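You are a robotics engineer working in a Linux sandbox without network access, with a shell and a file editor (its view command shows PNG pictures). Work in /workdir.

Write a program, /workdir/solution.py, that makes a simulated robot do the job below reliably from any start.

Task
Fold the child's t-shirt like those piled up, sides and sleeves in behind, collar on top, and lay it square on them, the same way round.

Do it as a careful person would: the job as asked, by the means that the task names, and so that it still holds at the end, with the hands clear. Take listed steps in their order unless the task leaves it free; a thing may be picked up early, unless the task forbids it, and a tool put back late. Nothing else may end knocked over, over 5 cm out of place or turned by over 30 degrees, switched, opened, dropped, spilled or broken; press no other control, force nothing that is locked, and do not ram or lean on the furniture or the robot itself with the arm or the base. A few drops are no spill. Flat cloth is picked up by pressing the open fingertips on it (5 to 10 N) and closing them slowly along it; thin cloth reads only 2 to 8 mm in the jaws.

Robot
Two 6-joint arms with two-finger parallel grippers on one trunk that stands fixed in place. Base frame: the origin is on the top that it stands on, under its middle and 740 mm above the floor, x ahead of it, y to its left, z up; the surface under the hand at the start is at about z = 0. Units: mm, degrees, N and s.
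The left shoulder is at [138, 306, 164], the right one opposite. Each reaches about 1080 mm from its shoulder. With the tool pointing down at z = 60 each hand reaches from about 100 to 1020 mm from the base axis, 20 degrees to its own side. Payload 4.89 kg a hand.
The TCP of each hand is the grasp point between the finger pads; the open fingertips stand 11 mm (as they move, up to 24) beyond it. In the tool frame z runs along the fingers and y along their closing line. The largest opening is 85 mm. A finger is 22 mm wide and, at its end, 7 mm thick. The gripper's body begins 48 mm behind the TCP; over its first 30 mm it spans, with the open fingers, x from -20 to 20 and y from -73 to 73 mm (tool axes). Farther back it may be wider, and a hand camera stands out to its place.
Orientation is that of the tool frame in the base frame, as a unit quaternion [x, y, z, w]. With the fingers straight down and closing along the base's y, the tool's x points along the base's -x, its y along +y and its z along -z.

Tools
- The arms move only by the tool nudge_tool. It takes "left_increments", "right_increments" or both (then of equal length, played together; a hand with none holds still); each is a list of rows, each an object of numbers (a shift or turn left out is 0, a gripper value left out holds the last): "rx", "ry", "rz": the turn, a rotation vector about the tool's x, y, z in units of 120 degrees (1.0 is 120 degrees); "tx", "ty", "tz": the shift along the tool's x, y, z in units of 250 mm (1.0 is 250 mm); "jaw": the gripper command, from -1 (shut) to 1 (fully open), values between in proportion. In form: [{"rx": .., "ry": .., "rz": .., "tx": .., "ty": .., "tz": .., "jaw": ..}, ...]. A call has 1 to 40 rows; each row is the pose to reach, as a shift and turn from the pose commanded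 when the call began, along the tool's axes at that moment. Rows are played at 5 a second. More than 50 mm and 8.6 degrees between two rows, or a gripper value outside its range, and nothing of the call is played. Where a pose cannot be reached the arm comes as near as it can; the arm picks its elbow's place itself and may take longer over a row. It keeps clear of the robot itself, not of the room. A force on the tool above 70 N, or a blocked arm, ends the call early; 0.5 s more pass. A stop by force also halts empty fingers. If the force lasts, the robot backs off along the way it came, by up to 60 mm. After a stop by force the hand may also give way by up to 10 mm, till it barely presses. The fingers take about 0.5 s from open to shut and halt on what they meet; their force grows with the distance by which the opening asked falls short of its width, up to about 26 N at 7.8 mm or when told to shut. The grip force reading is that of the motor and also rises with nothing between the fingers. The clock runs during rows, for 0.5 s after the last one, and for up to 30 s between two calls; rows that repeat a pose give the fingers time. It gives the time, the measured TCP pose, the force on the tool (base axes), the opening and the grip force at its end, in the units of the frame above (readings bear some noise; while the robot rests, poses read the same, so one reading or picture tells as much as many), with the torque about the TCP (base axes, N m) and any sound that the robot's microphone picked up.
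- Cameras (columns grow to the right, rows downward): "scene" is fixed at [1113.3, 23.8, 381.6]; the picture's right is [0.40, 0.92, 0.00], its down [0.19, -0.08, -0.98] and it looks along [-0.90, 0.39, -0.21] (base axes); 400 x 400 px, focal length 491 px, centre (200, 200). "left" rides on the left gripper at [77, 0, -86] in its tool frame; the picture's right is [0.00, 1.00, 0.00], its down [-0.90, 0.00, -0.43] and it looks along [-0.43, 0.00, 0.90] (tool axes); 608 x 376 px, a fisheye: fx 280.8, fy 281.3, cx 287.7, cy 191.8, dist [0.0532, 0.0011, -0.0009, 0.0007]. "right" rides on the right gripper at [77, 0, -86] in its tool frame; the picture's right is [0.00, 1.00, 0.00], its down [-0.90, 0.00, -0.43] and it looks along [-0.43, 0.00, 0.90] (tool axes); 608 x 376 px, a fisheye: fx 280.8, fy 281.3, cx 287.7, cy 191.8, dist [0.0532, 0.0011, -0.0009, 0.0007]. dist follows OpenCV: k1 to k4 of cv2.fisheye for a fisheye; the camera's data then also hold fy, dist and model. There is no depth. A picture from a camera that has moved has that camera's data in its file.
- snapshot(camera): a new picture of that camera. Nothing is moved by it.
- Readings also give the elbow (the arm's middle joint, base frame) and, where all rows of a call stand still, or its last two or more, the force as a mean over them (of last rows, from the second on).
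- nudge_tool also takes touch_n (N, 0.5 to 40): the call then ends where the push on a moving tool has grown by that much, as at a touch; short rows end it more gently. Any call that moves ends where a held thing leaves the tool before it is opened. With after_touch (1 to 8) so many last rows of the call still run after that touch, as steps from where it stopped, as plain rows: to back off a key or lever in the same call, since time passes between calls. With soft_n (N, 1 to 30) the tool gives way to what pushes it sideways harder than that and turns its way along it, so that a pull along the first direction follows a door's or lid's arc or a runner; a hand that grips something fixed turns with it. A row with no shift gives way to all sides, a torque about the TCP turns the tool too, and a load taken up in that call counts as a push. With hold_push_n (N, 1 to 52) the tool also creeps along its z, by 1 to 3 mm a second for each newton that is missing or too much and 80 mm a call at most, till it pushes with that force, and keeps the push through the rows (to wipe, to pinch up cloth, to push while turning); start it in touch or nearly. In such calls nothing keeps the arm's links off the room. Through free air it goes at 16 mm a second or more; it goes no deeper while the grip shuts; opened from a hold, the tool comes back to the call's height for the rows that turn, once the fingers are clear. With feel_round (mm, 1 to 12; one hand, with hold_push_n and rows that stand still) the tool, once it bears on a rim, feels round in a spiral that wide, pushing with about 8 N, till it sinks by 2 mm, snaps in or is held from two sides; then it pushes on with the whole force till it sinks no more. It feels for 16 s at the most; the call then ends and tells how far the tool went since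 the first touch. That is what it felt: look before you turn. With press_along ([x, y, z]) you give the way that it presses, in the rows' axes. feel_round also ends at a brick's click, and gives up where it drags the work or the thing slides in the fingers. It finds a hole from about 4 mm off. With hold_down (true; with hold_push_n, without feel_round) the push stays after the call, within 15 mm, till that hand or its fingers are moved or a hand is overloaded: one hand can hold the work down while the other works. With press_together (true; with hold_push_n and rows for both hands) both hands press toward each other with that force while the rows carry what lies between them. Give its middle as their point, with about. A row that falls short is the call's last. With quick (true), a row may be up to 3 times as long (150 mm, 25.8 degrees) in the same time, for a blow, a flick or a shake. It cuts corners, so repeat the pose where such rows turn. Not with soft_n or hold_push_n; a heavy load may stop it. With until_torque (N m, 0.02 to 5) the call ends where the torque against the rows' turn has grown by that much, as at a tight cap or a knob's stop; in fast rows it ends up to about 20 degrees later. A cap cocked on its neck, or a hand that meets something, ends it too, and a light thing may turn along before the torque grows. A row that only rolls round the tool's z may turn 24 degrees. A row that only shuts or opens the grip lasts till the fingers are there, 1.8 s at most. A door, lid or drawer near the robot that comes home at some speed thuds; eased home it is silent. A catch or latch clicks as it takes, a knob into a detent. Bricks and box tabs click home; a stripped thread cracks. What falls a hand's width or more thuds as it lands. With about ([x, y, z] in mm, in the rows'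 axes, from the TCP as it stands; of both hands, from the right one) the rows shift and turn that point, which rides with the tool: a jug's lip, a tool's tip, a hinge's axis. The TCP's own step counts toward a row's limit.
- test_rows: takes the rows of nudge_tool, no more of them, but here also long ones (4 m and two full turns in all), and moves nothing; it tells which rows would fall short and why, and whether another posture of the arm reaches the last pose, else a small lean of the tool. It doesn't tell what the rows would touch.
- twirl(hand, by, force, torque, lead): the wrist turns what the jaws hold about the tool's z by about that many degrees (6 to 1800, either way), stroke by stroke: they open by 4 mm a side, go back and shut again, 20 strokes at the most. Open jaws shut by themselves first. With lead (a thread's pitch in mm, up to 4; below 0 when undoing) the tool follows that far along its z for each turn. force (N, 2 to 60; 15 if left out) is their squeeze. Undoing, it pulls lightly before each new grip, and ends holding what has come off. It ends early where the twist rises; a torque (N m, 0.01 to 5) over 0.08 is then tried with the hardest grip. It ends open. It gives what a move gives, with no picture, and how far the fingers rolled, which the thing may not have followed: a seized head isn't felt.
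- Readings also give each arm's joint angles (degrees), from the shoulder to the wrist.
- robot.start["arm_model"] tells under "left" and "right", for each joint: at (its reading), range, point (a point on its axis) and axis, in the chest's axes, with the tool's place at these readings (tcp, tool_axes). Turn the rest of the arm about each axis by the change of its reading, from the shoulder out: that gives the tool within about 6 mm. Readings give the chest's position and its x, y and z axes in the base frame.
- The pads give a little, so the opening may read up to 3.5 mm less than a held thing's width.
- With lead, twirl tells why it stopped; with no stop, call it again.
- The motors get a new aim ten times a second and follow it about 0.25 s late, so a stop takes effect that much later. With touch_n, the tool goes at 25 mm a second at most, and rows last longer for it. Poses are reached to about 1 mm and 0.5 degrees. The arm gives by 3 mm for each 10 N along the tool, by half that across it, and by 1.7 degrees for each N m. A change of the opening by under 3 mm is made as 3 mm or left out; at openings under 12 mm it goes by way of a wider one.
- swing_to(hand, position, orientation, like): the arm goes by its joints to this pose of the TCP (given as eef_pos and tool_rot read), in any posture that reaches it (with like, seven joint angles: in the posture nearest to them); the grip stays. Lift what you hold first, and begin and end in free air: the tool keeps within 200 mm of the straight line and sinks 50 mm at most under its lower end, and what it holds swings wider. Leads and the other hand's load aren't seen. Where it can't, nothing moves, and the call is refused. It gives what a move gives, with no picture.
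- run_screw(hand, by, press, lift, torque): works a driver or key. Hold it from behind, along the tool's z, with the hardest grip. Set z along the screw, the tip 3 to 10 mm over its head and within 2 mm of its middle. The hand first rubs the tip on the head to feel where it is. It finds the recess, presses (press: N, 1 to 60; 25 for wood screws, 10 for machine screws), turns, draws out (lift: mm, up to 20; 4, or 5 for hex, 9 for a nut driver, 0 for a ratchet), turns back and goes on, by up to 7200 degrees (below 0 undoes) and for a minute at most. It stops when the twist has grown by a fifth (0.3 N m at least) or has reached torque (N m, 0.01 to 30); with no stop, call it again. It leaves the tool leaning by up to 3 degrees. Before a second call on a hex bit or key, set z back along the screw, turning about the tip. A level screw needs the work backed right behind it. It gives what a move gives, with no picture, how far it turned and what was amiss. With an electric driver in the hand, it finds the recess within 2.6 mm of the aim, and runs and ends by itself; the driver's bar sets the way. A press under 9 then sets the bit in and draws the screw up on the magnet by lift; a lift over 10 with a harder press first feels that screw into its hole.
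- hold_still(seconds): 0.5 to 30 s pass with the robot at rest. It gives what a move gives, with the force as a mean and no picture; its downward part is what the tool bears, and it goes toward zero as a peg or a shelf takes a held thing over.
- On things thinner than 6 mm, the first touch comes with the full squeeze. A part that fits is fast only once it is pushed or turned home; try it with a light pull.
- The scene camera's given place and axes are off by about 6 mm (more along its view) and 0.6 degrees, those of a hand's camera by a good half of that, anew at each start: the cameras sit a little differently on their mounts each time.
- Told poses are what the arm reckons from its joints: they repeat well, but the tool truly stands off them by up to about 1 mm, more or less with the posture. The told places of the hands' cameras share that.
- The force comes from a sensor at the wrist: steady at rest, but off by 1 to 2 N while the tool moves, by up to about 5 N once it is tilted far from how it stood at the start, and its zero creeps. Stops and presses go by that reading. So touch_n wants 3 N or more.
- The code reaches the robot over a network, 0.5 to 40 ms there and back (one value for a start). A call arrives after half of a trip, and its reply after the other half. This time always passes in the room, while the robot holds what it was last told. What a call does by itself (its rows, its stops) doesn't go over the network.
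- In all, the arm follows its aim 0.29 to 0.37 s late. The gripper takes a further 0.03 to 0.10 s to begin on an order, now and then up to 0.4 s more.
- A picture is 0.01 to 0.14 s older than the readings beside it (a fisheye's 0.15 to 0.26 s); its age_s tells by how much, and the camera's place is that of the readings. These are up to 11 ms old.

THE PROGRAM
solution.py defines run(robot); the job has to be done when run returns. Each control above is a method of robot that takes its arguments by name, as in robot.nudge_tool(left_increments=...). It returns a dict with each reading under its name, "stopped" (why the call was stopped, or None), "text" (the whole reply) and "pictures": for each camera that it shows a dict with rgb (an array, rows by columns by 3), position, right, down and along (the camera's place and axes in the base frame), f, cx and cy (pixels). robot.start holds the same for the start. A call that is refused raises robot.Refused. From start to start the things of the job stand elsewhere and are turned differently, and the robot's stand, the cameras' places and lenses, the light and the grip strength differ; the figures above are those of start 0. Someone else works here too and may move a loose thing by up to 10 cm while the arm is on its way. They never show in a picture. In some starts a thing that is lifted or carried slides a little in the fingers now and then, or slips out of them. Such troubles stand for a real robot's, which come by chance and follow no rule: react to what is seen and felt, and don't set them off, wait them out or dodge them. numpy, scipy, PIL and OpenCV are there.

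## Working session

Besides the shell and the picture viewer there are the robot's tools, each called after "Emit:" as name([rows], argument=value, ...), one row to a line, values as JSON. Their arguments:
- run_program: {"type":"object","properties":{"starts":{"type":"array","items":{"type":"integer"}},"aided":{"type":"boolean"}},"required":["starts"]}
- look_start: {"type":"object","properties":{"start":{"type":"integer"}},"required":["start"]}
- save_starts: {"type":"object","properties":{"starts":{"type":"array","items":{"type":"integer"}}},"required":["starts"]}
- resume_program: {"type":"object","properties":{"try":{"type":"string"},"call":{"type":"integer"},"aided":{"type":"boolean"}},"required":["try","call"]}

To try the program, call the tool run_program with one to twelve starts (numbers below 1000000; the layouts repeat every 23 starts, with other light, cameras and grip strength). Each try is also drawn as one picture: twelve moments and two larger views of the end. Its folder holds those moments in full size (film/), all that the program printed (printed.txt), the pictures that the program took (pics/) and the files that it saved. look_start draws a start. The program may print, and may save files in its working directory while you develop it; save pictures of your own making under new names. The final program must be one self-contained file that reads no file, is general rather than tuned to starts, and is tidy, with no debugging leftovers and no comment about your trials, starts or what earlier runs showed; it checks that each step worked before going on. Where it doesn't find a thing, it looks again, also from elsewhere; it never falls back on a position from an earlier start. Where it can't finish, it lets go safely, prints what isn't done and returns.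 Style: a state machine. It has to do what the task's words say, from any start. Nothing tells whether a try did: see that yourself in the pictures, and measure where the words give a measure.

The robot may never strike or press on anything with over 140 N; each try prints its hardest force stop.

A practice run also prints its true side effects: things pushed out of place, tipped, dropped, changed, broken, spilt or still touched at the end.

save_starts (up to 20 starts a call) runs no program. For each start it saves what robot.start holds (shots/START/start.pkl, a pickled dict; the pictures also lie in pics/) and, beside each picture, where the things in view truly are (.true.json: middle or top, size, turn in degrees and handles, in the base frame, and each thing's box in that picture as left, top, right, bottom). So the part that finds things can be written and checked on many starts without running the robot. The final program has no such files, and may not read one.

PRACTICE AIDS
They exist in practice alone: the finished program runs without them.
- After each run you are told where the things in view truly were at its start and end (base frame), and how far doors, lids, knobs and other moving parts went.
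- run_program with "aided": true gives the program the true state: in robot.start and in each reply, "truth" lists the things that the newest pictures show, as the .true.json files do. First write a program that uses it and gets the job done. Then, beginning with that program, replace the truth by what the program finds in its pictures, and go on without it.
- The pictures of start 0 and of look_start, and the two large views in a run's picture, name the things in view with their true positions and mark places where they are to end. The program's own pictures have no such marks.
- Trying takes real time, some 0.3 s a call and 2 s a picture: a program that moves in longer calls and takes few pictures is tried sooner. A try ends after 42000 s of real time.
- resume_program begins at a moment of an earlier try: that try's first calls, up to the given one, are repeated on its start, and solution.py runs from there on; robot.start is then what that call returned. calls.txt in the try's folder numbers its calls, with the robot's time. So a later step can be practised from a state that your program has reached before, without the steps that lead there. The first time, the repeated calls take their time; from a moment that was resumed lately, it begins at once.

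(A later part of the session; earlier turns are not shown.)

```bash
cd /workdir; cat src/80_job*; cat dev/b3.py dev/hooks.py dev/mk.sh
```

```text
# ---------------------------------------------------------------- the job

WAIST_LINE = 181.0
MOST_MOVES, MOST_STEPS = 50, 240


class Job:
    """The state machine: each state does one step and returns the next state."""

    def __init__(self, robot):
        self.hands = Hands(robot)
        self.table, self.pile, self.where = [], None, WORK_CENTRE
        self.sight = self.kite = self.tips = self.hem = self.cuffs = self.sheet = self.box = None
        self.face_up, self.tucked, self.halved, self.stacked = False, [], False, False
        self.ends, self.history = [], []
        self.failures = collections.Counter()
        self.state, self.missing = self.survey, "the shirt is not folded and on the pile"

    def run(self):
        for _ in range(MOST_STEPS):
            try:
                self.state = self.state()
            except Setback as setback:
                print("%s: %s" % (self.state.__name__, setback))
                self.failures[self.state.__name__] += 3 if isinstance(setback, NoRoom) else 1
                self.state = self.recover
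            if self.state is None:
                break
        self.hands.put_down()
        with contextlib.suppress(Setback):
            self.hands.travel({hand: parked(hand) for hand in HANDS})
        print("not done: " + self.missing if self.missing else "done: the shirt lies folded on the pile")

    # ------------------------------------------------------------ looking

    def look(self, place, height, attempt=0):
        """A picture from above a place, or from as near as a hand gets; each further attempt is from elsewhere."""
        views = []
        for nearer, yaw, back in itertools.product((0, 120, 240, 400), (0, -40, 40, -90, 90), (15, 90)):
            spot = place + nearer * unit(WORK_CENTRE - place) - back * towards(yaw)
            for hand in sorted(HANDS, key=lambda h: length(place - SHOULDER[h][:2])):
                goals = {OTHER[hand]: parked(OTHER[hand]), hand: pose(spot, height, yaw, 10 * towards(yaw))}
                if len(views) <= attempt and margins(goals, OPEN).min() > ROOMY:
                    views.append((hand, goals))
        if not views:
            raise Setback("no hand can look at the place")
        hand, goals = views[-1]
        self.hands.travel(goals, {hand: OPEN})
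        return self.hands.picture(hand)

    def follow_pile(self, picture, least_shift):
        """Take the pile's place from a picture if that shows it well; returns whether it does."""
        for frame, match in find_piles(Sight(picture, self.pile.origin, 260, PILE_TOP - 5)):
            shift = length(frame.origin - self.pile.origin)
            if match > 0.7 and shift < 140:
                if shift >= least_shift:
                    self.pile = frame
                return True
        return False

    def shirt_in(self, picture, centre, half, z):
        """What a picture shows of the shirt alone, or None."""
        sight = Sight(picture, centre, half, z)
        box = self.pile.place(mirrored([PILE_SIZE / [2, -2] + [6, -4], PILE_SIZE / 2 + [6, 2]]))
        corners = sight.behind(np.vstack([at_height(box, 0.0), at_height(box, PILE_TOP)]))
        pile = sight.plan.fill(cv2.convexHull(corners.astype(np.float32))[:, 0])
        return sight if sight.keep_largest(~pile & (table_margin(self.table, sight.plan.points) > -60)) else None

    def see_shirt(self):
        """Look until the whole shirt is in view from nearly straight above."""
        attempt = 0
        for _ in range(7):
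            picture = self.look(self.where, 480, attempt)
            self.follow_pile(picture, 15)
            sight = self.shirt_in(picture, self.where, 420, 14.0 if self.halved else 5.0)
            if sight:
                rim = sight.plan.outline(sight.cloth)
                centre = (rim.min(0) + rim.max(0)) / 2
                shift, self.where = length(centre - self.where), centre
                if shift < 110 and np.mean(~sight.shows(rim)) <= 0.01 + 0.03 * attempt:
                    return sight
            if not sight or shift < 50:
                attempt += 1
        return None

    def survey(self):
        """Find the table's edges, the pile and the shirt."""
        hands, pictures = self.hands, []
        if hands.reading is hands.robot.start:
            widths = {h: hands.width(h) for h in HANDS}
            pictures += [Picture(hands.reading["pictures"][h], h, hands.aim, widths) for h in HANDS]
        for place, yaw in (((330, 230), 0), ((400, 280), 45), ((450, 200), -30)):
            hands.travel({h: pose(np.multiply(place, [1, SIDE[h]]), 520, yaw * SIDE[h], 8 * towards(yaw * SIDE[h]))
                          for h in HANDS}, dict.fromkeys(HANDS, OPEN))
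            pictures += [hands.picture(h) for h in HANDS]
            piles = [pile for p in pictures for pile in find_piles(Sight(p, (450, 0), 800, PILE_TOP - 5))
                     if self.pile is None or length(pile[0].origin - self.pile.origin) < 140]
            if piles:
                self.pile = max(piles, key=lambda pile: pile[1])[0]
            if self.pile:
                self.table = self.table or find_table(
                    pictures, np.array([SHOULDER[h][:2] for h in HANDS] + [self.pile.origin]))
                sights = [s for s in (self.shirt_in(p, (450, 0), 800, 30.0) for p in pictures[-2:]) if s]
                if sights:
                    self.where = max(sights, key=lambda s: s.cloth.sum()).points().mean(0)
                    return self.examine
        if self.history and not self.failures["lift_off"]:
            return self.lift_off
        self.missing = "the shirt was not found" if self.pile else "the pile was not found"
        return None

    def examine(self):
        """Look at the shirt and choose the most advanced step that it is ready for."""
        if self.stacked:
            return self.check
        if len(self.history) >= MOST_MOVES or self.failures["draw_out"] > 15:
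            return None
        self.sight = self.see_shirt()
        if self.sight is None:
            return self.survey
        self.kite = next(iter(self.sight.kites()), None)
        for step in itertools.chain(self.folding_steps(), self.spreading_steps()):
            if self.failures[step.__name__] < 3 and self.history[-2:] != [step.__name__] * 2:
                return step
        return self.draw_out

    def folding_steps(self):
        if self.kite and self.halved:
            self.box = Box(self.sight, self.kite)
            if self.box.is_neat():
                yield from (self.stack, self.turn_packet)
        elif self.kite:
            self.sheet = Sheet(self.sight, self.kite, self.tucked)
            if self.sheet.is_smooth() and self.sheet.loose:
                yield self.tuck_again
            elif self.sheet.is_smooth():
                yield self.tuck_side if len(self.tucked) < 2 else self.fold_in_half

    def spreading_steps(self):
        sight, kite, self.tucked, self.halved = self.sight, self.kite, [], False
        self.tips = find_tips(sight)
        self.hem = find_hem(sight, self.tips, kite)
        collar_fallen_over = self.hem and self.hem.own(sight.points())[:, 1].max() < 325
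        if kite:
            self.face_up = not self.hem or abs(wrap(kite.collar - self.hem.collar)) < 90
        elif not collar_fallen_over:
            self.face_up = False
        frame = self.hem or (kite and Frame(kite.place(-SHIRT_KITE), kite.collar))
        self.cuffs = frame and find_cuffs(sight, frame)
        if self.hem and self.face_up:
            yield self.spread_by_hem
        if self.cuffs:
            yield self.spread_by_cuffs
        if self.hem:
            yield self.spread_by_hem
        if len(self.ends) == 1:
            yield self.spread_by_ends
        if len(self.ends) == 2:
            yield self.spread_by_corner

    # ------------------------------------------------------------ taking hold and laying down

    def ground(self):
        return Ground(self.table, self.pile)

    def can_pinch(self, grip):
        """Whether both fingertips would stand on the table, clear of the pile."""
        fingers = grip.place + np.outer([0, PINCH_WIDTH], grip.outward)
        return pile_margin(self.pile, fingers).min() > 14 and table_margin(self.table, fingers).min() > -5

    def choose(self, moves, sequel=None, tries=8):
        moves = [move for move in moves if all(self.can_pinch(carry.grip) for carry in move.carries.values())]
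        return best_move(moves, self.hands.can_follow, sequel, tries)

    def has_moved(self, hand, place):
        """Whether the shirt's outline round a place differs from what was seen before."""
        near = Sight(self.hands.picture(hand), place, 180, self.sight.z)
        rim = self.sight.plan.outline(self.sight.cloth)
        rim = rim[(length(rim - place) < 80) & near.shows(rim) & (pile_margin(self.pile, rim) > 40)]
        return len(rim) > 10 and np.percentile(abs(near.depth_at(rim)), 70) > 20

    def take(self, move, height=None, least=THINNEST):
        """Pinch the cloth for a move, if it still lies as it was seen; a repeated attempt presses harder."""
        height = TUNE["z"] if height is None else height
        self.hands.hover(move.carries)
        hand, carry = next(iter(move.carries.items()))
        if self.has_moved(hand, carry.grip.place):
            self.ends = []
            raise Setback("the shirt is no longer where it was seen")
        self.hands.pinch(move.carries, height - 0.7 * min(self.failures[self.state.__name__], 3))
        self.hands.check_grips(move.carries, least)
        self.ends = []
        self.history.append(self.state.__name__)

    def lay(self, move, first, shift, middle):
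        """Go through the last key poses of a move and let go; the cloth's middle is so far from the hands."""
        self.where = move.frame.place((0, middle))
        self.hands.way_back = {hand: carry.keys[-2] for hand, carry in move.carries.items()}
        self.hands.follow(move.carries, first, shift=shift)
        self.hands.let_go(move.carries)
        self.failures.clear()

    # ------------------------------------------------------------ spreading the shirt out

    def lay_in_line(self, move):
        self.face_up, self.tucked, self.halved, self.stacked = False, [], False, False
        self.hands.follow(move.carries, 1, -1)
        self.lay(move, -1, 40, 190)
        self.ends = [carry.keys[-1, :2] for carry in move.carries.values()]
        return self.examine

    def draw_out(self):
        """Take a corner in one hand and lay the shirt down in a line from it."""
        middle = self.sight.plan.place(np.unravel_index(self.sight.depth.argmax(), self.sight.depth.shape))
        grips = [grip for grip in [*map(Grip.at_tip, self.tips), Grip(middle, (0, 1))] if self.can_pinch(grip)]
        if not grips:
            raise NoRoom("the shirt lies where it cannot be pinched")
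        move = self.choose(drawing_out(self.ground(), grips[self.failures["draw_out"] // 2 % len(grips)]))
        self.take(move)
        return self.lay_in_line(move)

    def spread(self, tips, drape, flips, sequel=None):
        """Take two tips, draw the cloth taut between them in the air and lay it down as a sheet."""
        ground, grips, body = self.ground(), [Grip.at_tip(tip) for tip in tips], self.sight.points().mean(0)
        options = []
        for cramped in (False, True)[:1 + (drape.span > CRAMPED_SPAN)]:
            if not options or options[0].merit < -15:
                with contextlib.suppress(NoRoom):
                    options.append(self.choose(spreading(ground, grips, body, drape, flips, cramped), sequel))
        if not options:
            raise NoRoom("the arms have no room for the move")
        move = max(options, key=lambda option: option.merit)
        self.take(move)
        self.hands.follow(move.carries, 1, -2)
        self.hands.draw_taut(move.carries)
        self.lay(move, -2, 35, 0.45 * drape.hang)
        self.ends = [carry.keys[-1, :2] for carry in move.carries.values()]
        self.face_up ^= move.flip
        return self.examine

    def spread_by_ends(self):
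        """Take the end that the shirt was drawn out by, and the end farthest from it."""
        held = farthest_tip(self.sight, self.ends[0], 80, unit(self.ends[0] - self.sight.points().mean(0)))
        if held is None or not self.tips:
            return self.draw_out
        far = max(self.tips, key=lambda tip: length(tip.place - held.place) - 5 * tip.flaw)
        span = max(length(far.place - held.place) - 20, 400)
        shape = [(-span / 2 - 10, -20), (span / 2 + 10, -20), (150, 220), (90, 265), (-120, 190)]
        return self.spread([held, far], Drape(span, 260, shape, [(10 - span / 2, 10), (105, 220)]), {False: 0, True: 0})

    def spread_by_corner(self):
        """Take a corner that has come to lie open, and the farther of the ends that were held last."""
        first, second = self.ends
        free = [tip for tip in self.tips if abs(left_of(unit(second - first)) @ (tip.place - first)) > 110]
        if not free:
            return self.draw_out
        if length(free[0].place - first) < length(free[0].place - second):
            first, second = second, first
        held = farthest_tip(self.sight, first, 80, unit(first - second))
        if held is None:
            return self.draw_out
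        self.cuffs = [held, free[0]]
        return self.spread_by_cuffs()

    def spread_by_cuffs(self):
        """Take both sleeves and let the body fall open below them; turn it over unless its front is up."""
        span = length(self.cuffs[0].place - self.cuffs[1].place)
        shape = mirrored([(50, -60), (span / 2 + 10, -15), (span / 2 - 30, 50), (140, 70), (145, 265)])
        drape = Drape(span, 300, shape, mirrored([(120, 225)]))
        return self.spread(self.cuffs, drape, {not self.face_up: 0, self.face_up: -40})

    def spread_by_hem(self):
        """Take both corners of the hem and lay the shirt out flat, where the arms have room to fold it."""
        tips = []
        for side in (-1, 1):
            way = self.hem.place(unit([side, -1])) - self.hem.origin
            tips.append(farthest_tip(self.sight, self.hem.place(side * HEM_CORNER), 70, way))
            tips[-1].outward = way

        def sequel(frame):
            shirt = Frame(frame.place((0, -27)), frame.collar)
            waist = Frame(shirt.place((0, WAIST_LINE)), shirt.collar)
            halving = either_way(*Packet(waist, 2 * FOLD_LINE, PILE_SIZE[1], RIDGE).carries(waist, 0.0), waist)
            return 0.7 * sum(trouble(moves) for moves in (tucking(shirt, -1), tucking(shirt, 1), halving))

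        drape = Drape(length(tips[0].place - tips[1].place) - 25, 353, SHIRT - [0, 27], mirrored([(60, 310)]))
        return self.spread(tips, drape, {not self.face_up: 0}, sequel)

    # ------------------------------------------------------------ folding

    def tuck(self, side):
        """Fold a side and its sleeve in behind, so that the print and the collar come into the middle."""
        frame = self.sheet.frame
        move = self.choose(tucking(Frame(frame.place((0.7 * np.clip(self.sheet.kite[0], -8, 8), 0)), frame.collar), side))
        self.take(move, least=2.2)
        self.hands.follow(move.carries, 1, 2, shift=30)
        self.lay(move, 2, 25, 190)
        return self.examine

    def tuck_side(self):
        side = -self.tucked[0] if self.tucked else 1
        state = self.tuck(side)
        self.tucked.append(side)
        return state

    def tuck_again(self):
        return self.tuck(self.sheet.loose[0])

    def lift_packet(self, move, height):
        self.take(move, height, 4.0)
        self.hands.follow(move.carries, 1, -1, shift=35)

    def make_ready(self, packet, height):
        """Lay a packet on the table where the arms have room to take it to the pile."""
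        def sequel(fold):
            return trouble(stacking(packet.at(fold), self.pile))

        move = self.choose(readying(self.ground(), packet, self.pile), sequel, 5)
        self.lift_packet(move, height)
        self.halved = True
        self.lay(move, -1, 25, packet.size / 2)
        return self.examine

    def fold_in_half(self):
        """Lift the strip by its waist and lay it down with the hem half below."""
        strip = Box(self.sight, self.kite)
        line = strip.length - (SHIRT[:, 1].max() - WAIST_LINE)
        fold = Frame(strip.frame.place((0, line)), strip.frame.collar)
        return self.make_ready(Packet(fold, strip.width, strip.length - line, RIDGE), TUNE["zh"])

    def packet(self):
        return Packet(self.box.frame, self.box.base, self.box.length, FOLD_BITE)

    def turn_packet(self):
        return self.make_ready(self.packet(), TUNE["zs"])

    def stack(self):
        """Measure the pile from above and lay the folded shirt on it."""
        if not any(self.follow_pile(self.look(self.pile.origin, 330, attempt), 0) for attempt in range(3)):
            raise Setback("the pile is not in view")
        packet = self.packet()
        move = self.choose(stacking(packet, self.pile))
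        self.lift_packet(move, TUNE["zs"])
        self.stacked = True
        self.lay(move, -1, 25, packet.size / 2)
        return self.check

    def check(self):
        """Make sure that the shirt lies square on the pile, with nothing sticking out."""
        for attempt in range(3):
            self.sight = Sight(self.look(self.pile.origin, 330, attempt), self.pile.origin, 260, PILE_TOP + 14)
            for kite in self.sight.kites() if self.sight.keep_largest() else []:
                if Box(self.sight, kite).is_square_on(self.pile):
                    self.missing = None
                    return None
        self.missing = "the shirt does not lie neatly folded on the pile"
        return self.lift_off if len(self.history) < MOST_MOVES - 10 else None

    # ------------------------------------------------------------ after a setback

    def lift_off(self):
        """Take the shirt off the pile to begin again."""
        self.stacked = self.stacked and self.failures["lift_off"] < 2
        ground, grips = self.ground(), [Grip(self.pile.origin, towards(self.pile.collar + turn)) for turn in (0, 90)]
        move = best_move([move for grip in grips for move in drawing_out(ground, grip)], self.hands.can_follow)
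        self.take(move, PILE_TOP)
        return self.lay_in_line(move)

    def recover(self):
        """Put down whatever the hands still hold, without dropping it."""
        hands = self.hands
        if self.failures["recover"]:
            hands.put_down()
        holding = [h for h in HANDS if hands.holds(h) and hands.aim[h][2] > 90][:1]
        hands.release([h for h in HANDS if h not in holding and (hands.shut[h] or hands.aim[h][2] < 90)])
        if not holding:
            return self.examine
        hand, now = holding[0], hands.aim[holding[0]]
        hands.travel({OTHER[hand]: parked(OTHER[hand])})
        move = best_move(drawing_out(self.ground(), Grip(now[:2], towards(now[3] + 90)), holding))
        move.carries[hand].keys[1, 2] = max(now[2], 400)
        return self.lay_in_line(move)


def run(robot):
    Job(robot).run()

def run(robot):
    n = start_no()
    i = {184: 26, 185: 36, 186: 46, 187: 26, 188: 36, 191: 46, 192: 26, 194: 36, 198: 46, 200: 36}.get(n)
    TUNE.update(ih=i or 30, ip=i or 20)
    def is_neat(s): return 135 < s.width < 220 and 175 < s.length < 225 and abs(s.kite[0]) < 22 and s.excess < 25 and s.lack < 25
    Box.is_neat = is_neat
    Box.is_square_on = lambda s, pile: dlog("ON PILE", pile.own(s.frame.place((0, s.length / 2))).round(), round(wrap(s.frame.collar - pile.collar), 1)) or True
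    dev_run(robot, 250, ("fold_in_half", "stack"))

# ================================================================ development hooks
import os, pickle, time, traceback
T0 = time.time()
LOG = []; STATE = ['']
def dlog(*a):
    with open("dev.txt", "a") as f: print(*a, file=f)
def start_no(): return int(os.getcwd().split("start")[-1].split("_")[0])
def tee(truth):
    for t in truth or []:
        if t["name"] == "small t-shirt": return t
class Spy:
    def __init__(s, robot):
        s.r = robot; s.start = robot.start; s.Refused = robot.Refused; s.n = 0; s.last = robot.start; s.truth = robot.start.get("truth")
    def __getattr__(s, name):
        def f(**kw):
            r = getattr(s.r, name)(**kw); s.n += 1
            if name == "snapshot":
                s.truth = r.get("truth"); t = tee(s.truth)
                LOG.append(dict(call=s.n, hand=kw["camera"], data=dict(r["pictures"][kw["camera"]]), truth=s.truth, reading={k: v for k, v in s.last.items() if k not in ("pictures", "arm_model", "text")}))
                dlog(s.n, "snap#%d" % (len(LOG) - 1), kw["camera"], t and (t["own_corners"], t["neck"], t["lies_open"], t["top_z"]))
                LOG[-1]["state"] = STATE[0]; f_ = open("log.pkl", "ab"); pickle.dump(LOG[-1], f_); f_.close(); LOG[-1] = None
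            elif name == "test_rows":
                if "fall short" in r["text"]: dlog(s.n, "TEST", r["text"][:300].replace("\n", " "))
            else:
                s.last = r
                rows = max([len(v) for k, v in kw.items() if k.endswith("increments")] + [0])
                dlog(s.n, "t=%.1f real=%.0f rows=%d" % (r["clock"], time.time() - T0, rows), *["|%s %s w%.1f g%.0f F%s" % (h[0], [round(v) for v in r[h + "_eef_pos"]], r[h + "_width"], r[h + "_grip_force"], r[h + "_contact_force"]) for h in HANDS], (r["stopped"] or "")[:160])
                if "short" in r["text"]: dlog("TEXT", r["text"][:400].replace("\n", " "))
            return r
        return f

STATES = "survey examine draw_out spread_by_ends spread_by_corner spread_by_cuffs spread_by_hem tuck_side tuck_again fold_in_half turn_packet stack check lift_off recover".split()
def dev_run(robot, limit=220, peek=(), setup=None):
    import functools
    robot = Spy(robot); J = Job(robot); trail = []
    for name in STATES:
        if not hasattr(J, name): continue
        def wrapped(f, name):
            @functools.wraps(f)
            def w():
                if robot.last["clock"] > limit and name not in ("examine", "check", "stack"): trail.append("TIMEOUT"); return None
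                STATE[0] = name; dlog("== " + name); t0 = time.process_time()
                if name != "examine": trail.append(name.replace("spread_by_", "").replace("_side", ""))
                try: r = f()
                except Setback as e: dlog("SETBACK", e); raise
                if name == "survey": dlog("pile", J.pile and (J.pile.origin.round(), round(J.pile.collar)), [(round(heading(n)), o) for n, o in J.table], J.where)
                dlog("cpu %.1f" % (time.process_time() - t0))
                return r
            return w
        setattr(J, name, wrapped(getattr(J, name), name))
    J.state = J.survey
    take0, lay0 = J.take, J.lay
    def take(move, *a, **k):
        dlog("move", round(move.merit), "flip" if move.flip else "", move.frame.origin.round(), round(move.frame.collar), {h: (c.grip.place.round().tolist(), c.keys[0, 3:].round().tolist(), c.keys[-1].round().tolist(), c.stroke) for h, c in move.carries.items()})
        take0(move, *a, **k)
    def lay(move, *a, **k):
        if STATE[0] in peek: robot.snapshot(camera="scene")
        lay0(move, *a, **k)
    J.take, J.lay = take, lay
    for cls in (Sheet, Box):
        def init(s, *a, f=cls.__init__):
            f(s, *a); dlog(type(s).__name__, {k: np.round(list(v.values()) if isinstance(v, dict) else v, 0).tolist() if k != "frame" else (v.origin.round().tolist(), round(v.collar, 1)) for k, v in vars(s).items() if k != "sleeves_out"}, getattr(s, "sleeves_out", ""))
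        cls.__init__ = init
    if setup: setup(J)
    try: J.run()
    except Exception: dlog(traceback.format_exc()); print(traceback.format_exc()[-400:])
    robot.snapshot(camera="scene")
    print(" ".join(trail), "t=%.0f" % robot.last["clock"])
#!/bin/bash
cd /workdir; cat src/*.py "$@" > solution.py
```

```bash
cd /workdir/dev; cat fin.py; cat t23.py; cat film.py; rm -f ../view/a.png; OMP_NUM_THREADS=1 python fin.py 017 184 185 186 187 191 192 198 200; ls ../runs/017_start184 ../runs/017_start184/film; cat ../runs/017_start184/printed.txt
```

```text
from v import *
from t16 import upright
import re
def pile_of(L):
    for e in L[::-1]:
        if e['state']=='stack' and e['hand']!='scene':
            S=Sight(pic(e),(450,0),800,PILE_TOP-5); P=[p for p in find_piles(S) if p[1]>.7]
            eye=e['data']['position']
            if P and eye[2]>380:
                F=min(P,key=lambda p:length(p[0].origin-eye[:2]))[0]
                return find_piles(Sight(pic(e),F.origin,260,PILE_TOP-5))[0][0]
if __name__=='__main__':
  ims=[]
  for s in sys.argv[2:]:
    r=f'{sys.argv[1]}_start{s}'; L=ld(r); E=[e for e in L if e['state']=='check' and e['hand']!='scene']
    if not E: continue
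    e=E[-1]; F=pile_of(L); t=truth(e); R=150; res=.8
    im=upright(e,F,55,R,res,s,0)
    def q(p): return (int((p[0]+R)/res),int((R-p[1])/res))
    cv2.rectangle(im,q((-90,99.5)),q((90,-99.5)),(255,255,0),1)
    ims.append(im)
    if t: print(s,{a:b for a,b in t.items() if a in('size','top_z','lies_open','yaw')},F.own(t['centre'][:2]).round(),[F.own(c[:2]).round().astype(int).tolist() for c in t['own_corners']+[t['neck']]])
  sheet(ims,4 if len(ims)>9 else 3)
from v import *
import re,ast
rows={}
for r in sorted(glob.glob('/workdir/runs/01[46]_start*')):
    st=None; mv=None
    for l in open(r+'/dev.txt'):
        if l.startswith('== '):
            cur=l.split()[1]
            if cur!='examine': st=cur; mv=None
        m=re.match(r'move \S+ *(flip)? *\[ *(\S+) +(\S+?) *\] (\S+)',l)
        if m: mv=Frame((float(m[2]),float(m[3])),float(m[4]))
        if 'snap#' in l and cur=='examine' and mv and '([[' in l:
            t=ast.literal_eval(l[l.index('(['):]); P=[mv.own(p[:2]).round().astype(int).tolist() for p in t[0]+[t[1]]]
            rows.setdefault(st,[]).append((r[-3:],P)); mv=None
for st in('draw_out','spread_by_ends','spread_by_cuffs'):
    print(st)
    for n,P in rows[st][-22:]: print(n,*['%s(%4d,%4d)'%(a,*p) for a,p in zip(('h0','h1','s2','s3','n'),P)])
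from v import *
import re
def examined(r):
    """(entry, following state) for the last picture of each examine"""
    L=ld(r); L=L[:-1] if L[-1]['hand']=='scene' else L; out=[]
    for k,e in enumerate(L):
        if e['state'] in('examine','check') and (k+1==len(L) or L[k+1]['state']!=e['state']): out.append((k,e,L[k+1]['state'] if k+1<len(L) else 'end'))
    return out
def strip(r,first=1,last=99,R=290,res=2.9):
    ims=[]
    for k,e,nx in examined(r)[first:last]:
        if truth(e): ims.append(top(e,None,R,res,5,f"{r[9:]}#{k}>{nx.replace('spread_by_','')[:8]}",gain=1.2)[0])
    return ims
if __name__=='__main__':
    b=sys.argv[1]; n=int(sys.argv[2]); ims=[]
    for s in sys.argv[3:]:
        x=strip(f'{b}_start{s}')[:n]; ims+=x+[x[0]*0]*(n-len(x))
    sheet(ims,n)
184 {'top_z': 70.0, 'lies_open': 0.3} [ -1. -13.] [[-22, 86], [46, 70], [13, 41], [28, 22], [-10, 82]]
185 {'top_z': 83.0, 'lies_open': 0.29} [-4. -8.] [[-60, 78], [32, 84], [-9, 34], [9, 41], [-5, 88]]
186 {'top_z': 81.0, 'lies_open': 0.29} [ 10. -15.] [[-26, 75], [68, 92], [-13, 24], [29, 9], [21, 76]]
187 {'top_z': 79.0, 'lies_open': 0.29} [ 7. -6.] [[-23, 34], [28, 82], [-7, 46], [-5, 20], [11, 87]]
191 {'top_z': 75.0, 'lies_open': 0.3} [ -0. -12.] [[-51, 74], [42, 57], [-6, 28], [2, 38], [16, 80]]
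192 {'top_z': 73.0, 'lies_open': 0.3} [ 2. -3.] [[-47, 95], [43, 102], [8, 40], [-18, 41], [8, 79]]
198 {'top_z': 77.0, 'lies_open': 0.31} [ -2. -25.] [[-47, 89], [54, 80], [7, 25], [20, -2], [-7, 49]]
200 {'top_z': 71.0, 'lies_open': 0.29} [  2. -16.] [[-26, 78], [53, 86], [-19, 27], [32, 3], [1, 72]]
../runs/017_start184:
calls.txt
dev.txt
film
film.png
log.pkl
pics
printed.txt
solution.py

../runs/017_start184/film:
00_0s.png
01_21s.png
02_42s.png
03_62s.png
04_79s.png
05_97s.png
06_118s.png
07_147s.png
08_177s.png
09_206s.png
10_232s.png
11_246s.png
done: the shirt lies folded on the pile
survey draw_out ends corner cuffs corner cuffs cuffs hem tuck tuck fold_in_half stack check t=246
```

View /workdir/view/a.png

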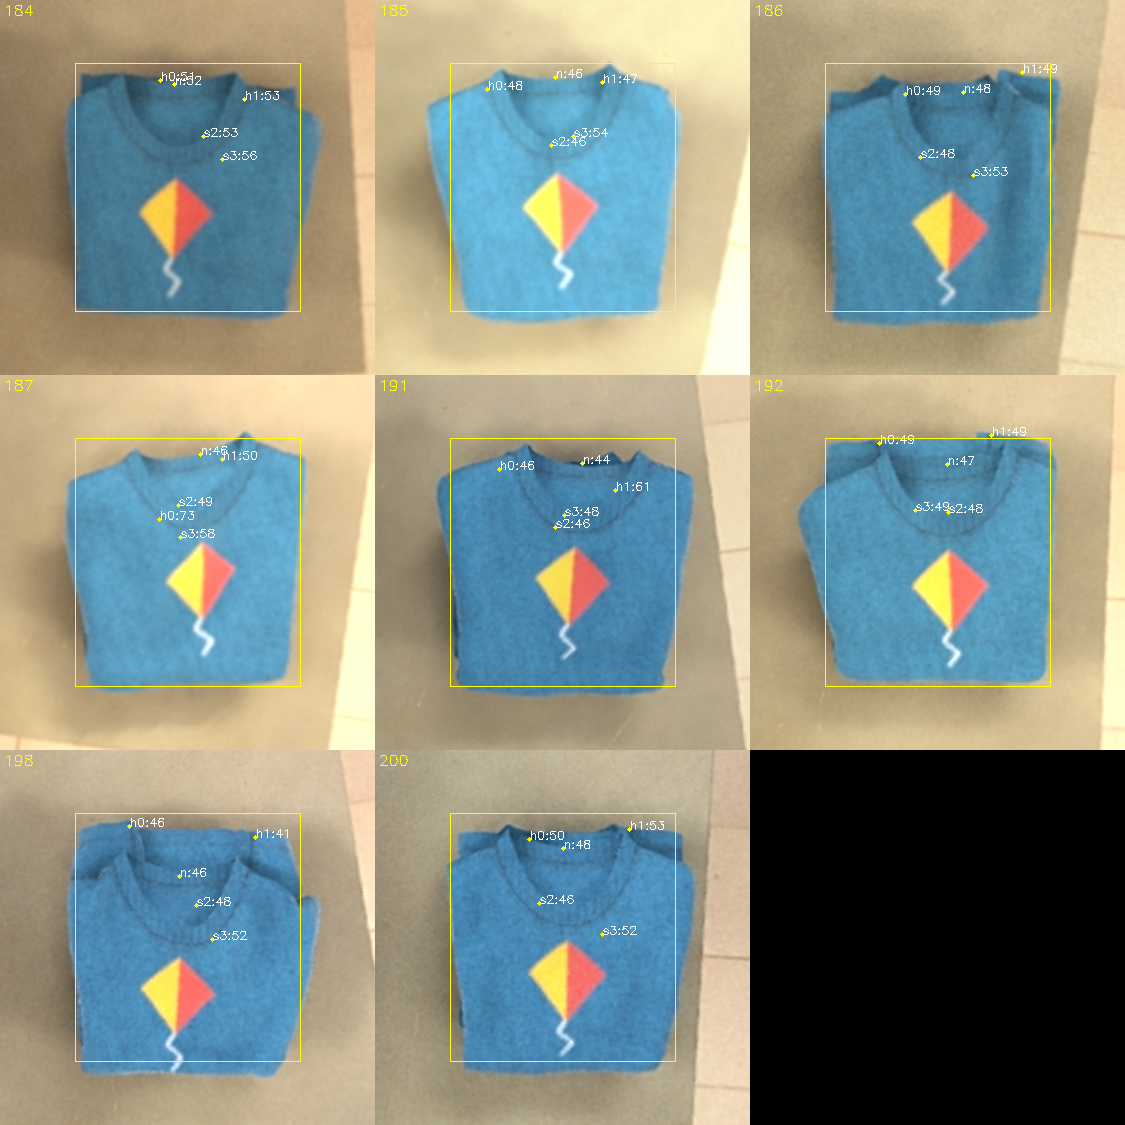

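View /workdir/runs/017_start192/film.png

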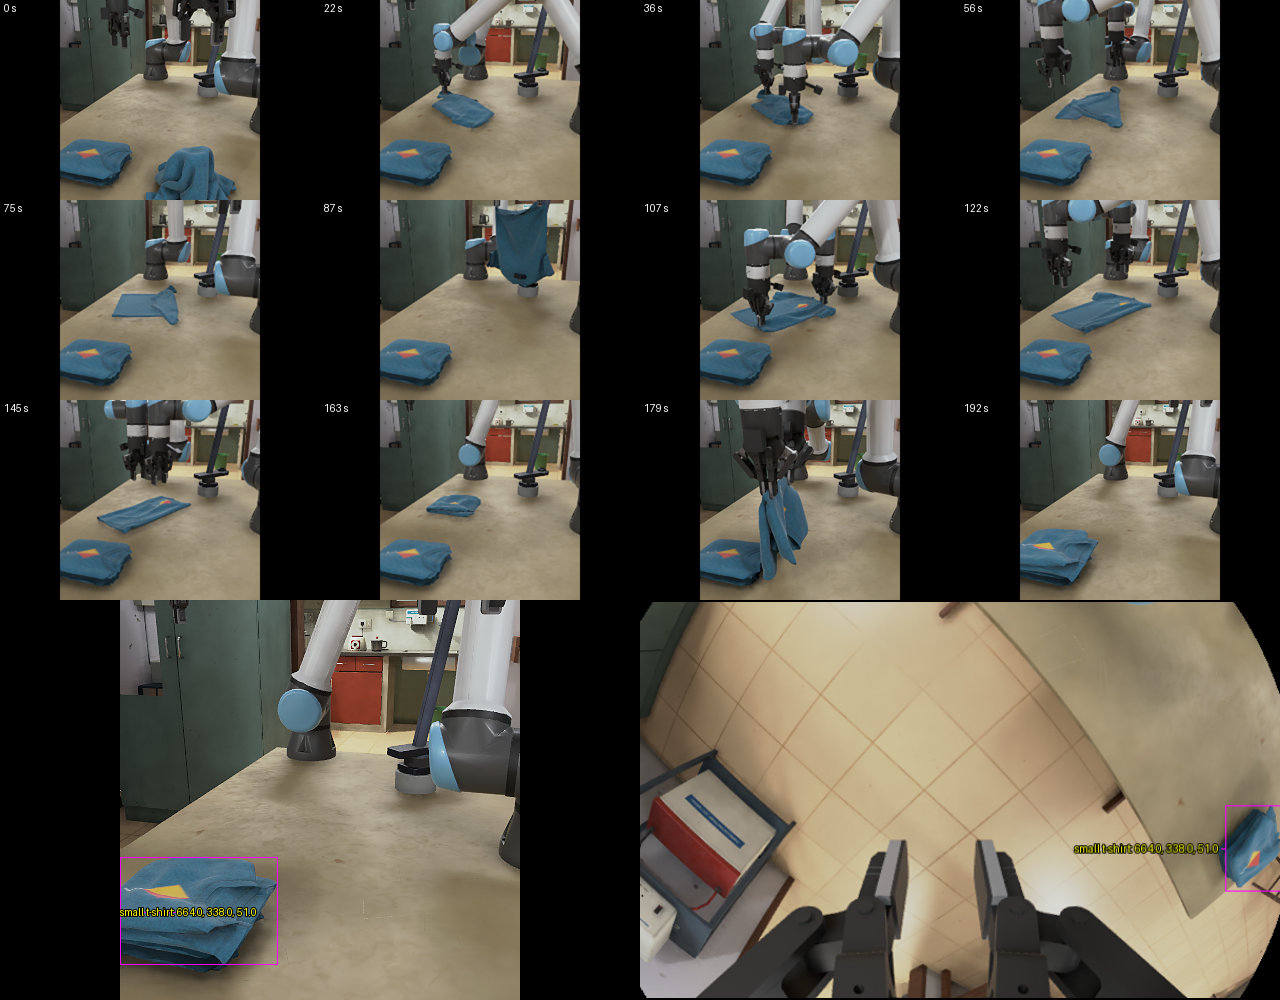

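```bash
cd /workdir; for r in 007_start3 008_start18 010_start132 011_start132 013_start11; do echo $r; grep real= runs/$r/dev.txt | sed -n '1p;$p' | cut -c1-60; done; grep real= runs/017_start192/dev.txt | tail -1 | cut -c1-60; tail -42 runs/017_start192/dev.txt | cut -c1-260; tail -22 runs/017_start192/calls.txt | cut -c1-150; cat dev/v.py dev/t16.py
```

```text
007_start3
2 t=45.0 real=545 rows=14 |l [503, 152, 46] w45.3 g0 F[0.4, 
13 t=67.4 real=775 rows=14 |l [405, 520, 408] w84.9 g0 F[-0.
008_start18
2 t=41.5 real=590 rows=13 |l [377, 61, 46] w45.1 g0 F[1.2, -
4 t=49.3 real=709 rows=14 |l [24, -95, 443] w3.1 g38 F[0.8, 
010_start132
1 t=158.4 real=1453 rows=2 |l [400, 520, 404] w30.1 g0 F[0.0
17 t=202.2 real=2040 rows=24 |l [218, -404, 162] w29.6 g0 F[
011_start132
1 t=158.4 real=16 rows=2 |l [400, 520, 404] w30.1 g0 F[0.0, 
26 t=221.8 real=1506 rows=8 |l [400, 520, 404] w30.1 g0 F[0.
013_start11
85 t=191.6 real=3536 rows=7 |l [399, 520, 407] w85.2 g0 F[0.
cpu 0.5
== examine
61 t=135.6 real=2444 rows=14 |l [340, 71, 504] w85.2 g0 F[-0.4, -0.6, 0.2] |r [400, -520, 406] w30.0 g0 F[0.1, 0.5, -0.9] 
62 snap#14 left ([[544.0, 87.0, 2.0], [532.0, 158.0, 1.0], [252.0, 21.0, 1.0], [255.0, 62.0, 14.0]], [183.0, 28.0, 3.0], 0.53, 26.0)
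Sheet {'frame': ([542.0, 126.0], -163.0), 'kite': [7.0, 1.0], 'lack': -0.0, 'excess': [13.0, 16.0], 'loose': [], 'stray': 0} True
cpu 0.2
== fold_in_half
Box {'frame': ([542.0, 128.0], -162.9), 'width': 169.0, 'base': 173.0, 'length': 390.0, 'kite': [6.0, 282.0], 'excess': 5.0, 'lack': 3.0} 
move 30  [440. -60.] 135 {'left': ([321.0, 121.0], [-73.0, 0.0, 0.0], [470.0, -6.0, 15.0, -135.0, 0.0, 0.0], 40.0), 'right': ([356.0, 9.0], [107.0, 0.0, 0.0], [386.0, -90.0, 15.0, 45.0, 0.0, 0.0], 40.0)}
64 t=144.9 real=2476 rows=16 |l [343, 129, 152] w44.9 g0 F[-0.3, 0.0, 0.7] |r [375, 13, 150] w44.9 g0 F[-0.1, 0.3, -0.4] 
65 snap#15 left ([[544.0, 87.0, 2.0], [532.0, 158.0, 1.0], [252.0, 21.0, 1.0], [255.0, 62.0, 14.0]], [183.0, 28.0, 3.0], 0.53, 26.0)
66 t=148.5 real=2572 rows=14 |l [321, 122, 37] w7.2 g17 F[0.4, -0.2, 0.6] |r [353, 6, 34] w6.7 g10 F[-0.1, 0.4, -0.7] 
67 t=153.3 real=2727 rows=18 |l [320, 144, 216] w7.2 g16 F[-0.6, -0.3, 0.1] |r [234, 57, 213] w6.5 g9 F[0.0, 0.2, -0.4] 
68 snap#16 scene ([[245.0, 58.0, 20.0], [320.0, 131.0, 14.0], [285.0, 89.0, 75.0], [271.0, 95.0, 76.0]], [262.0, 129.0, 29.0], 0.12, 211.0)
69 t=156.4 real=2822 rows=12 |l [471, -5, 40] w7.2 g16 F[0.0, 0.0, 1.4] |r [385, -94, 38] w6.5 g9 F[-0.5, 0.7, 0.2] 
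70 t=158.7 real=2881 rows=8 |l [510, -43, 89] w30.0 g0 F[-0.1, -0.2, -0.4] |r [424, -132, 87] w30.5 g0 F[-0.1, 0.2, -0.9] 
cpu 5.7
== examine
71 t=163.4 real=2896 rows=20 |l [359, 9, 504] w85.2 g0 F[0.0, -0.9, -0.2] |r [400, -521, 406] w30.5 g0 F[0.3, 0.6, -0.7] 
72 snap#17 left ([[274.0, 11.0, 9.0], [359.0, 105.0, 9.0], [359.0, 22.0, 5.0], [346.0, 10.0, 9.0]], [329.0, 60.0, 7.0], 0.3, 32.0)
Box {'frame': ([449.0, -73.0], 135.8), 'width': 189.0, 'base': 170.0, 'length': 197.0, 'kite': [12.0, 84.0], 'excess': 11.0, 'lack': 10.0} 
cpu 0.2
== stack
73 t=166.6 real=2907 rows=11 |l [646, 347, 355] w85.2 g0 F[-0.5, -0.5, -0.1] |r [400, -521, 406] w30.5 g0 F[0.1, 0.5, -0.7] 
74 snap#18 left ([[274.0, 11.0, 9.0], [359.0, 105.0, 9.0], [359.0, 22.0, 5.0], [346.0, 10.0, 9.0]], [329.0, 60.0, 7.0], 0.3, 32.0)
move -12  [733. 272.] 137 {'left': ([466.0, -7.0], [46.0, 6.0, 6.0], [752.0, 336.0, 56.0, 47.0, 5.0, 5.0], 40.0), 'right': ([383.0, -92.0], [46.0, -7.0, -8.0], [671.0, 248.0, 56.0, 47.0, -7.0, -8.0], 40.0)}
76 t=170.2 real=2920 rows=11 |l [484, -20, 153] w45.1 g0 F[0.3, -0.1, 0.2] |r [394, -113, 153] w45.6 g0 F[-0.3, 0.6, -0.7] 
77 snap#19 left ([[274.0, 11.0, 9.0], [359.0, 105.0, 9.0], [359.0, 22.0, 5.0], [346.0, 10.0, 9.0]], [329.0, 60.0, 7.0], 0.3, 32.0)
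78 t=173.8 real=3026 rows=14 |l [468, -4, 39] w6.7 g17 F[0.1, -0.6, 0.4] |r [379, -99, 38] w6.5 g14 F[0.4, 1.2, -0.6] 
79 t=178.8 real=3215 rows=21 |l [608, 472, 245] w6.7 g17 F[-0.6, -0.6, -0.3] |r [518, 375, 236] w6.5 g14 F[-0.1, 0.8, -1.5] 
80 snap#20 scene ([[533.0, 403.0, 46.0], [591.0, 457.0, 39.0], [575.0, 427.0, 106.0], [558.0, 416.0, 103.0]], [560.0, 455.0, 63.0], 0.11, 241.0)
81 t=181.7 real=3396 rows=11 |l [754, 340, 82] w6.7 g16 F[-0.2, -0.3, 1.0] |r [665, 242, 76] w6.7 g15 F[-1.0, 1.9, 0.7] 
82 t=184.0 real=3513 rows=8 |l [795, 303, 132] w30.0 g0 F[0.2, -0.3, -0.1] |r [706, 206, 127] w29.5 g0 F[-0.3, 0.7, -1.0] 
cpu 1.4
== check
83 t=189.4 real=3527 rows=20 |l [650, 339, 356] w85.2 g0 F[0.1, -0.5, 0.3] |r [401, -520, 406] w29.5 g0 F[0.0, 0.8, -0.5] 
84 snap#21 left ([[559.0, 369.0, 49.0], [615.0, 440.0, 49.0], [637.0, 372.0, 48.0], [618.0, 354.0, 49.0]], [608.0, 398.0, 47.0], 0.3, 73.0)
Box {'frame': ([728.0, 274.0], 138.7), 'width': 191.0, 'base': 171.0, 'length': 198.0, 'kite': [14.0, 73.0], 'excess': 10.0, 'lack': 9.0} 
ON PILE [-4.  6.] 1.3
cpu 0.1
85 t=191.6 real=3536 rows=7 |l [399, 520, 407] w85.2 g0 F[0.1, -0.8, 0.3] |r [401, -520, 406] w29.5 g0 F[-0.3, 0.7, -0.5] 
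86 snap#22 scene ([[559.0, 369.0, 49.0], [615.0, 440.0, 49.0], [637.0, 372.0, 48.0], [618.0, 354.0, 49.0]], [608.0, 398.0, 47.0], 0.3, 73.0)
65 144.9 s snapshot
66 148.5 s nudge_tool
67 153.3 s nudge_tool
68 153.3 s snapshot
69 156.4 s nudge_tool
70 158.7 s nudge_tool
71 163.4 s nudge_tool
72 163.4 s snapshot
73 166.6 s nudge_tool
74 166.6 s snapshot
75 167.3 s test_rows
76 170.2 s nudge_tool
77 170.3 s snapshot
78 173.8 s nudge_tool
79 178.8 s nudge_tool
80 178.8 s snapshot
81 181.7 s nudge_tool
82 184.0 s nudge_tool
83 189.4 s nudge_tool
84 189.4 s snapshot
85 191.6 s nudge_tool
86 191.6 s snapshot
import sys; sys.path.insert(0,'/workdir')
import glob
exec(''.join(open(f).read() for f in sorted(glob.glob('/workdir/src/*.py'))))
import pickle
def ld(r):
    f=open(f'/workdir/runs/{r}/log.pkl','rb'); L=[]
    while True:
        try: L.append(pickle.load(f))
        except EOFError: break
    return L[0] if isinstance(L[0],list) else L
def tee(truth):
    for t in truth or []:
        if t["name"] == "small t-shirt": return t
class FR:
    def __init__(s,r): s.start=r
def pic(e):
    if isinstance(e,tuple): e=dict(hand=e[1],data=e[2],reading=e[4])
    a=Arms(FR(e['reading']))
    return Picture(e['data'],e['hand'],a.aim,{h:a.width(h) for h in HANDS})
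def truth(e): return tee(e[3] if isinstance(e,tuple) else e['truth'])
def u8(im): return np.clip(im,0,255).astype(np.uint8).copy()
def px(plan,p): return tuple(int(round(v)) for v in plan.cells(np.asarray(p)[:2])[::-1])
def poly(im,plan,P,c=(255,255,0),closed=True): cv2.polylines(im,[(plan.cells(P)[:,::-1]*8).round().astype(np.int32)],closed,c,1,cv2.LINE_AA,shift=3)
def top(e,c=None,R=270,res=1.5,z=5,lab='',marks=True,gain=1):
    t=truth(e); P=pic(e)
    if c is None: c=t['centre']
    pl=Plan(c,R,res); im,ok=pl.project(P,z); im=u8(im*gain*np.where(ok,1,.6)[...,None])
    if t and marks:
        for p,n in zip(t['own_corners']+[t['neck']],['h0','h1','s2','s3','n']):
            u=px(pl,p); cv2.circle(im,u,2,(255,255,0),-1); cv2.putText(im,n,u,0,.4,(255,255,255))
    cv2.putText(im,str(lab),(3,15),0,.5,(255,255,0))
    return im,pl
def sheet(ims,n,name='a'):
    H=max(i.shape[0] for i in ims); W=max(i.shape[1] for i in ims)
    ims=[np.pad(i,((0,H-i.shape[0]),(0,W-i.shape[1]),(0,0))) for i in ims]
    ims+= [ims[0]*0]*(-len(ims)%n)
    cv2.imwrite(f'/workdir/view/{name}.png',np.vstack([np.hstack(ims[k:k+n]) for k in range(0,len(ims),n)])[:,:,::-1])
def shot(s,h):
    import json
    d=pickle.load(open(f'/workdir/shots/{s}/start.pkl','rb')); th={}
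    for c in ['left','right','scene']:
        for t in json.load(open(f'/workdir/shots/{s}/pics/000_{c}.true.json'))['things']: th[t['name']]=t
    return dict(hand=h,data=d['pictures'][h],reading=d,truth=list(th.values()))
def hand_of(e): return e[1] if isinstance(e,tuple) else e['hand']
def sight_of(e,c=None,z=4):
    t=truth(e); c=c if c is not None else t['centre'][:2]
    S=Sight(pic(e),c,340,z); ps=patches(S.cloth,50)
    S.keep(min(ps,key=lambda m:length(S.plan.points[m]-c).min())); return S
def render(S,gain=1.2,lab=''):
    im,ok=S.plan.project(S.picture,S.z); im=u8(im*gain*np.where(ok,1,.6)[...,None])
    cv2.putText(im,str(lab),(3,15),0,.45,(255,255,0)); return im
from v import *
from film import examined
def upright(e,F,z=8,R=150,res=0.75,lab='',cy=100):
    P=pic(e); g=np.stack(np.meshgrid(np.arange(-R,R,res),np.arange(R,-R,-res)+cy),-1); W=F.place(g)
    u,v=np.moveaxis(P.pixels(at_height(W,z)).astype(np.float32),-1,0); im=u8(cv2.remap(P.rgb,u,v,cv2.INTER_CUBIC)*1.3)
    def q(p): return (int((p[0]+R)/res),int((R+cy-p[1])/res))
    t=truth(e)
    if t:
      for p,n in zip(t['own_corners']+[t['neck']],['h0','h1','s2','s3','n']):
        cv2.circle(im,q(F.own(p[:2])),2,(255,255,0),-1); cv2.putText(im,n+':%d'%p[2],q(F.own(p[:2])),0,.4,(255,255,255))
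    for x in(-90,90): cv2.line(im,q((x,-20)),q((x,0)),(255,0,0)); cv2.line(im,q((x,200)),q((x,220)),(255,0,0))
    cv2.putText(im,lab,(3,15),0,.5,(255,255,0)); return im
if __name__=='__main__':
  ims=[]
  for s in sys.argv[2:]:
    r=f'{sys.argv[1]}_start{s}'; L=ld(r); ex=examined(r)
    for k,e,nx in ex:
        prev=[x['state'] for x in L[:k] if x['state']!='examine']
        if prev and prev[-1] in('fold_in_half','turn_packet','stack') and truth(e):
            S=sight_of(e,z=5 if e['state']=='examine' else 46); K=S.kites()
            if K:
                B=Box(S,K[0]); t=truth(e); print(s,k,round(B.width),round(B.length),{a:b for a,b in t.items() if a in('size','top_z','lies_open')})
                ims.append(upright(e,B.frame,S.z+3,lab=f'{s}#{k} w{B.width:.0f} l{B.length:.0f}'))
  sheet(ims,5)grep: runs/013_start11/dev.txt: No such file or directory
```

```bash
cd /workdir/dev; rm -f ../view/a.png; OMP_NUM_THREADS=1 python film.py 017 8 195 197
```

```text
(no output)
```

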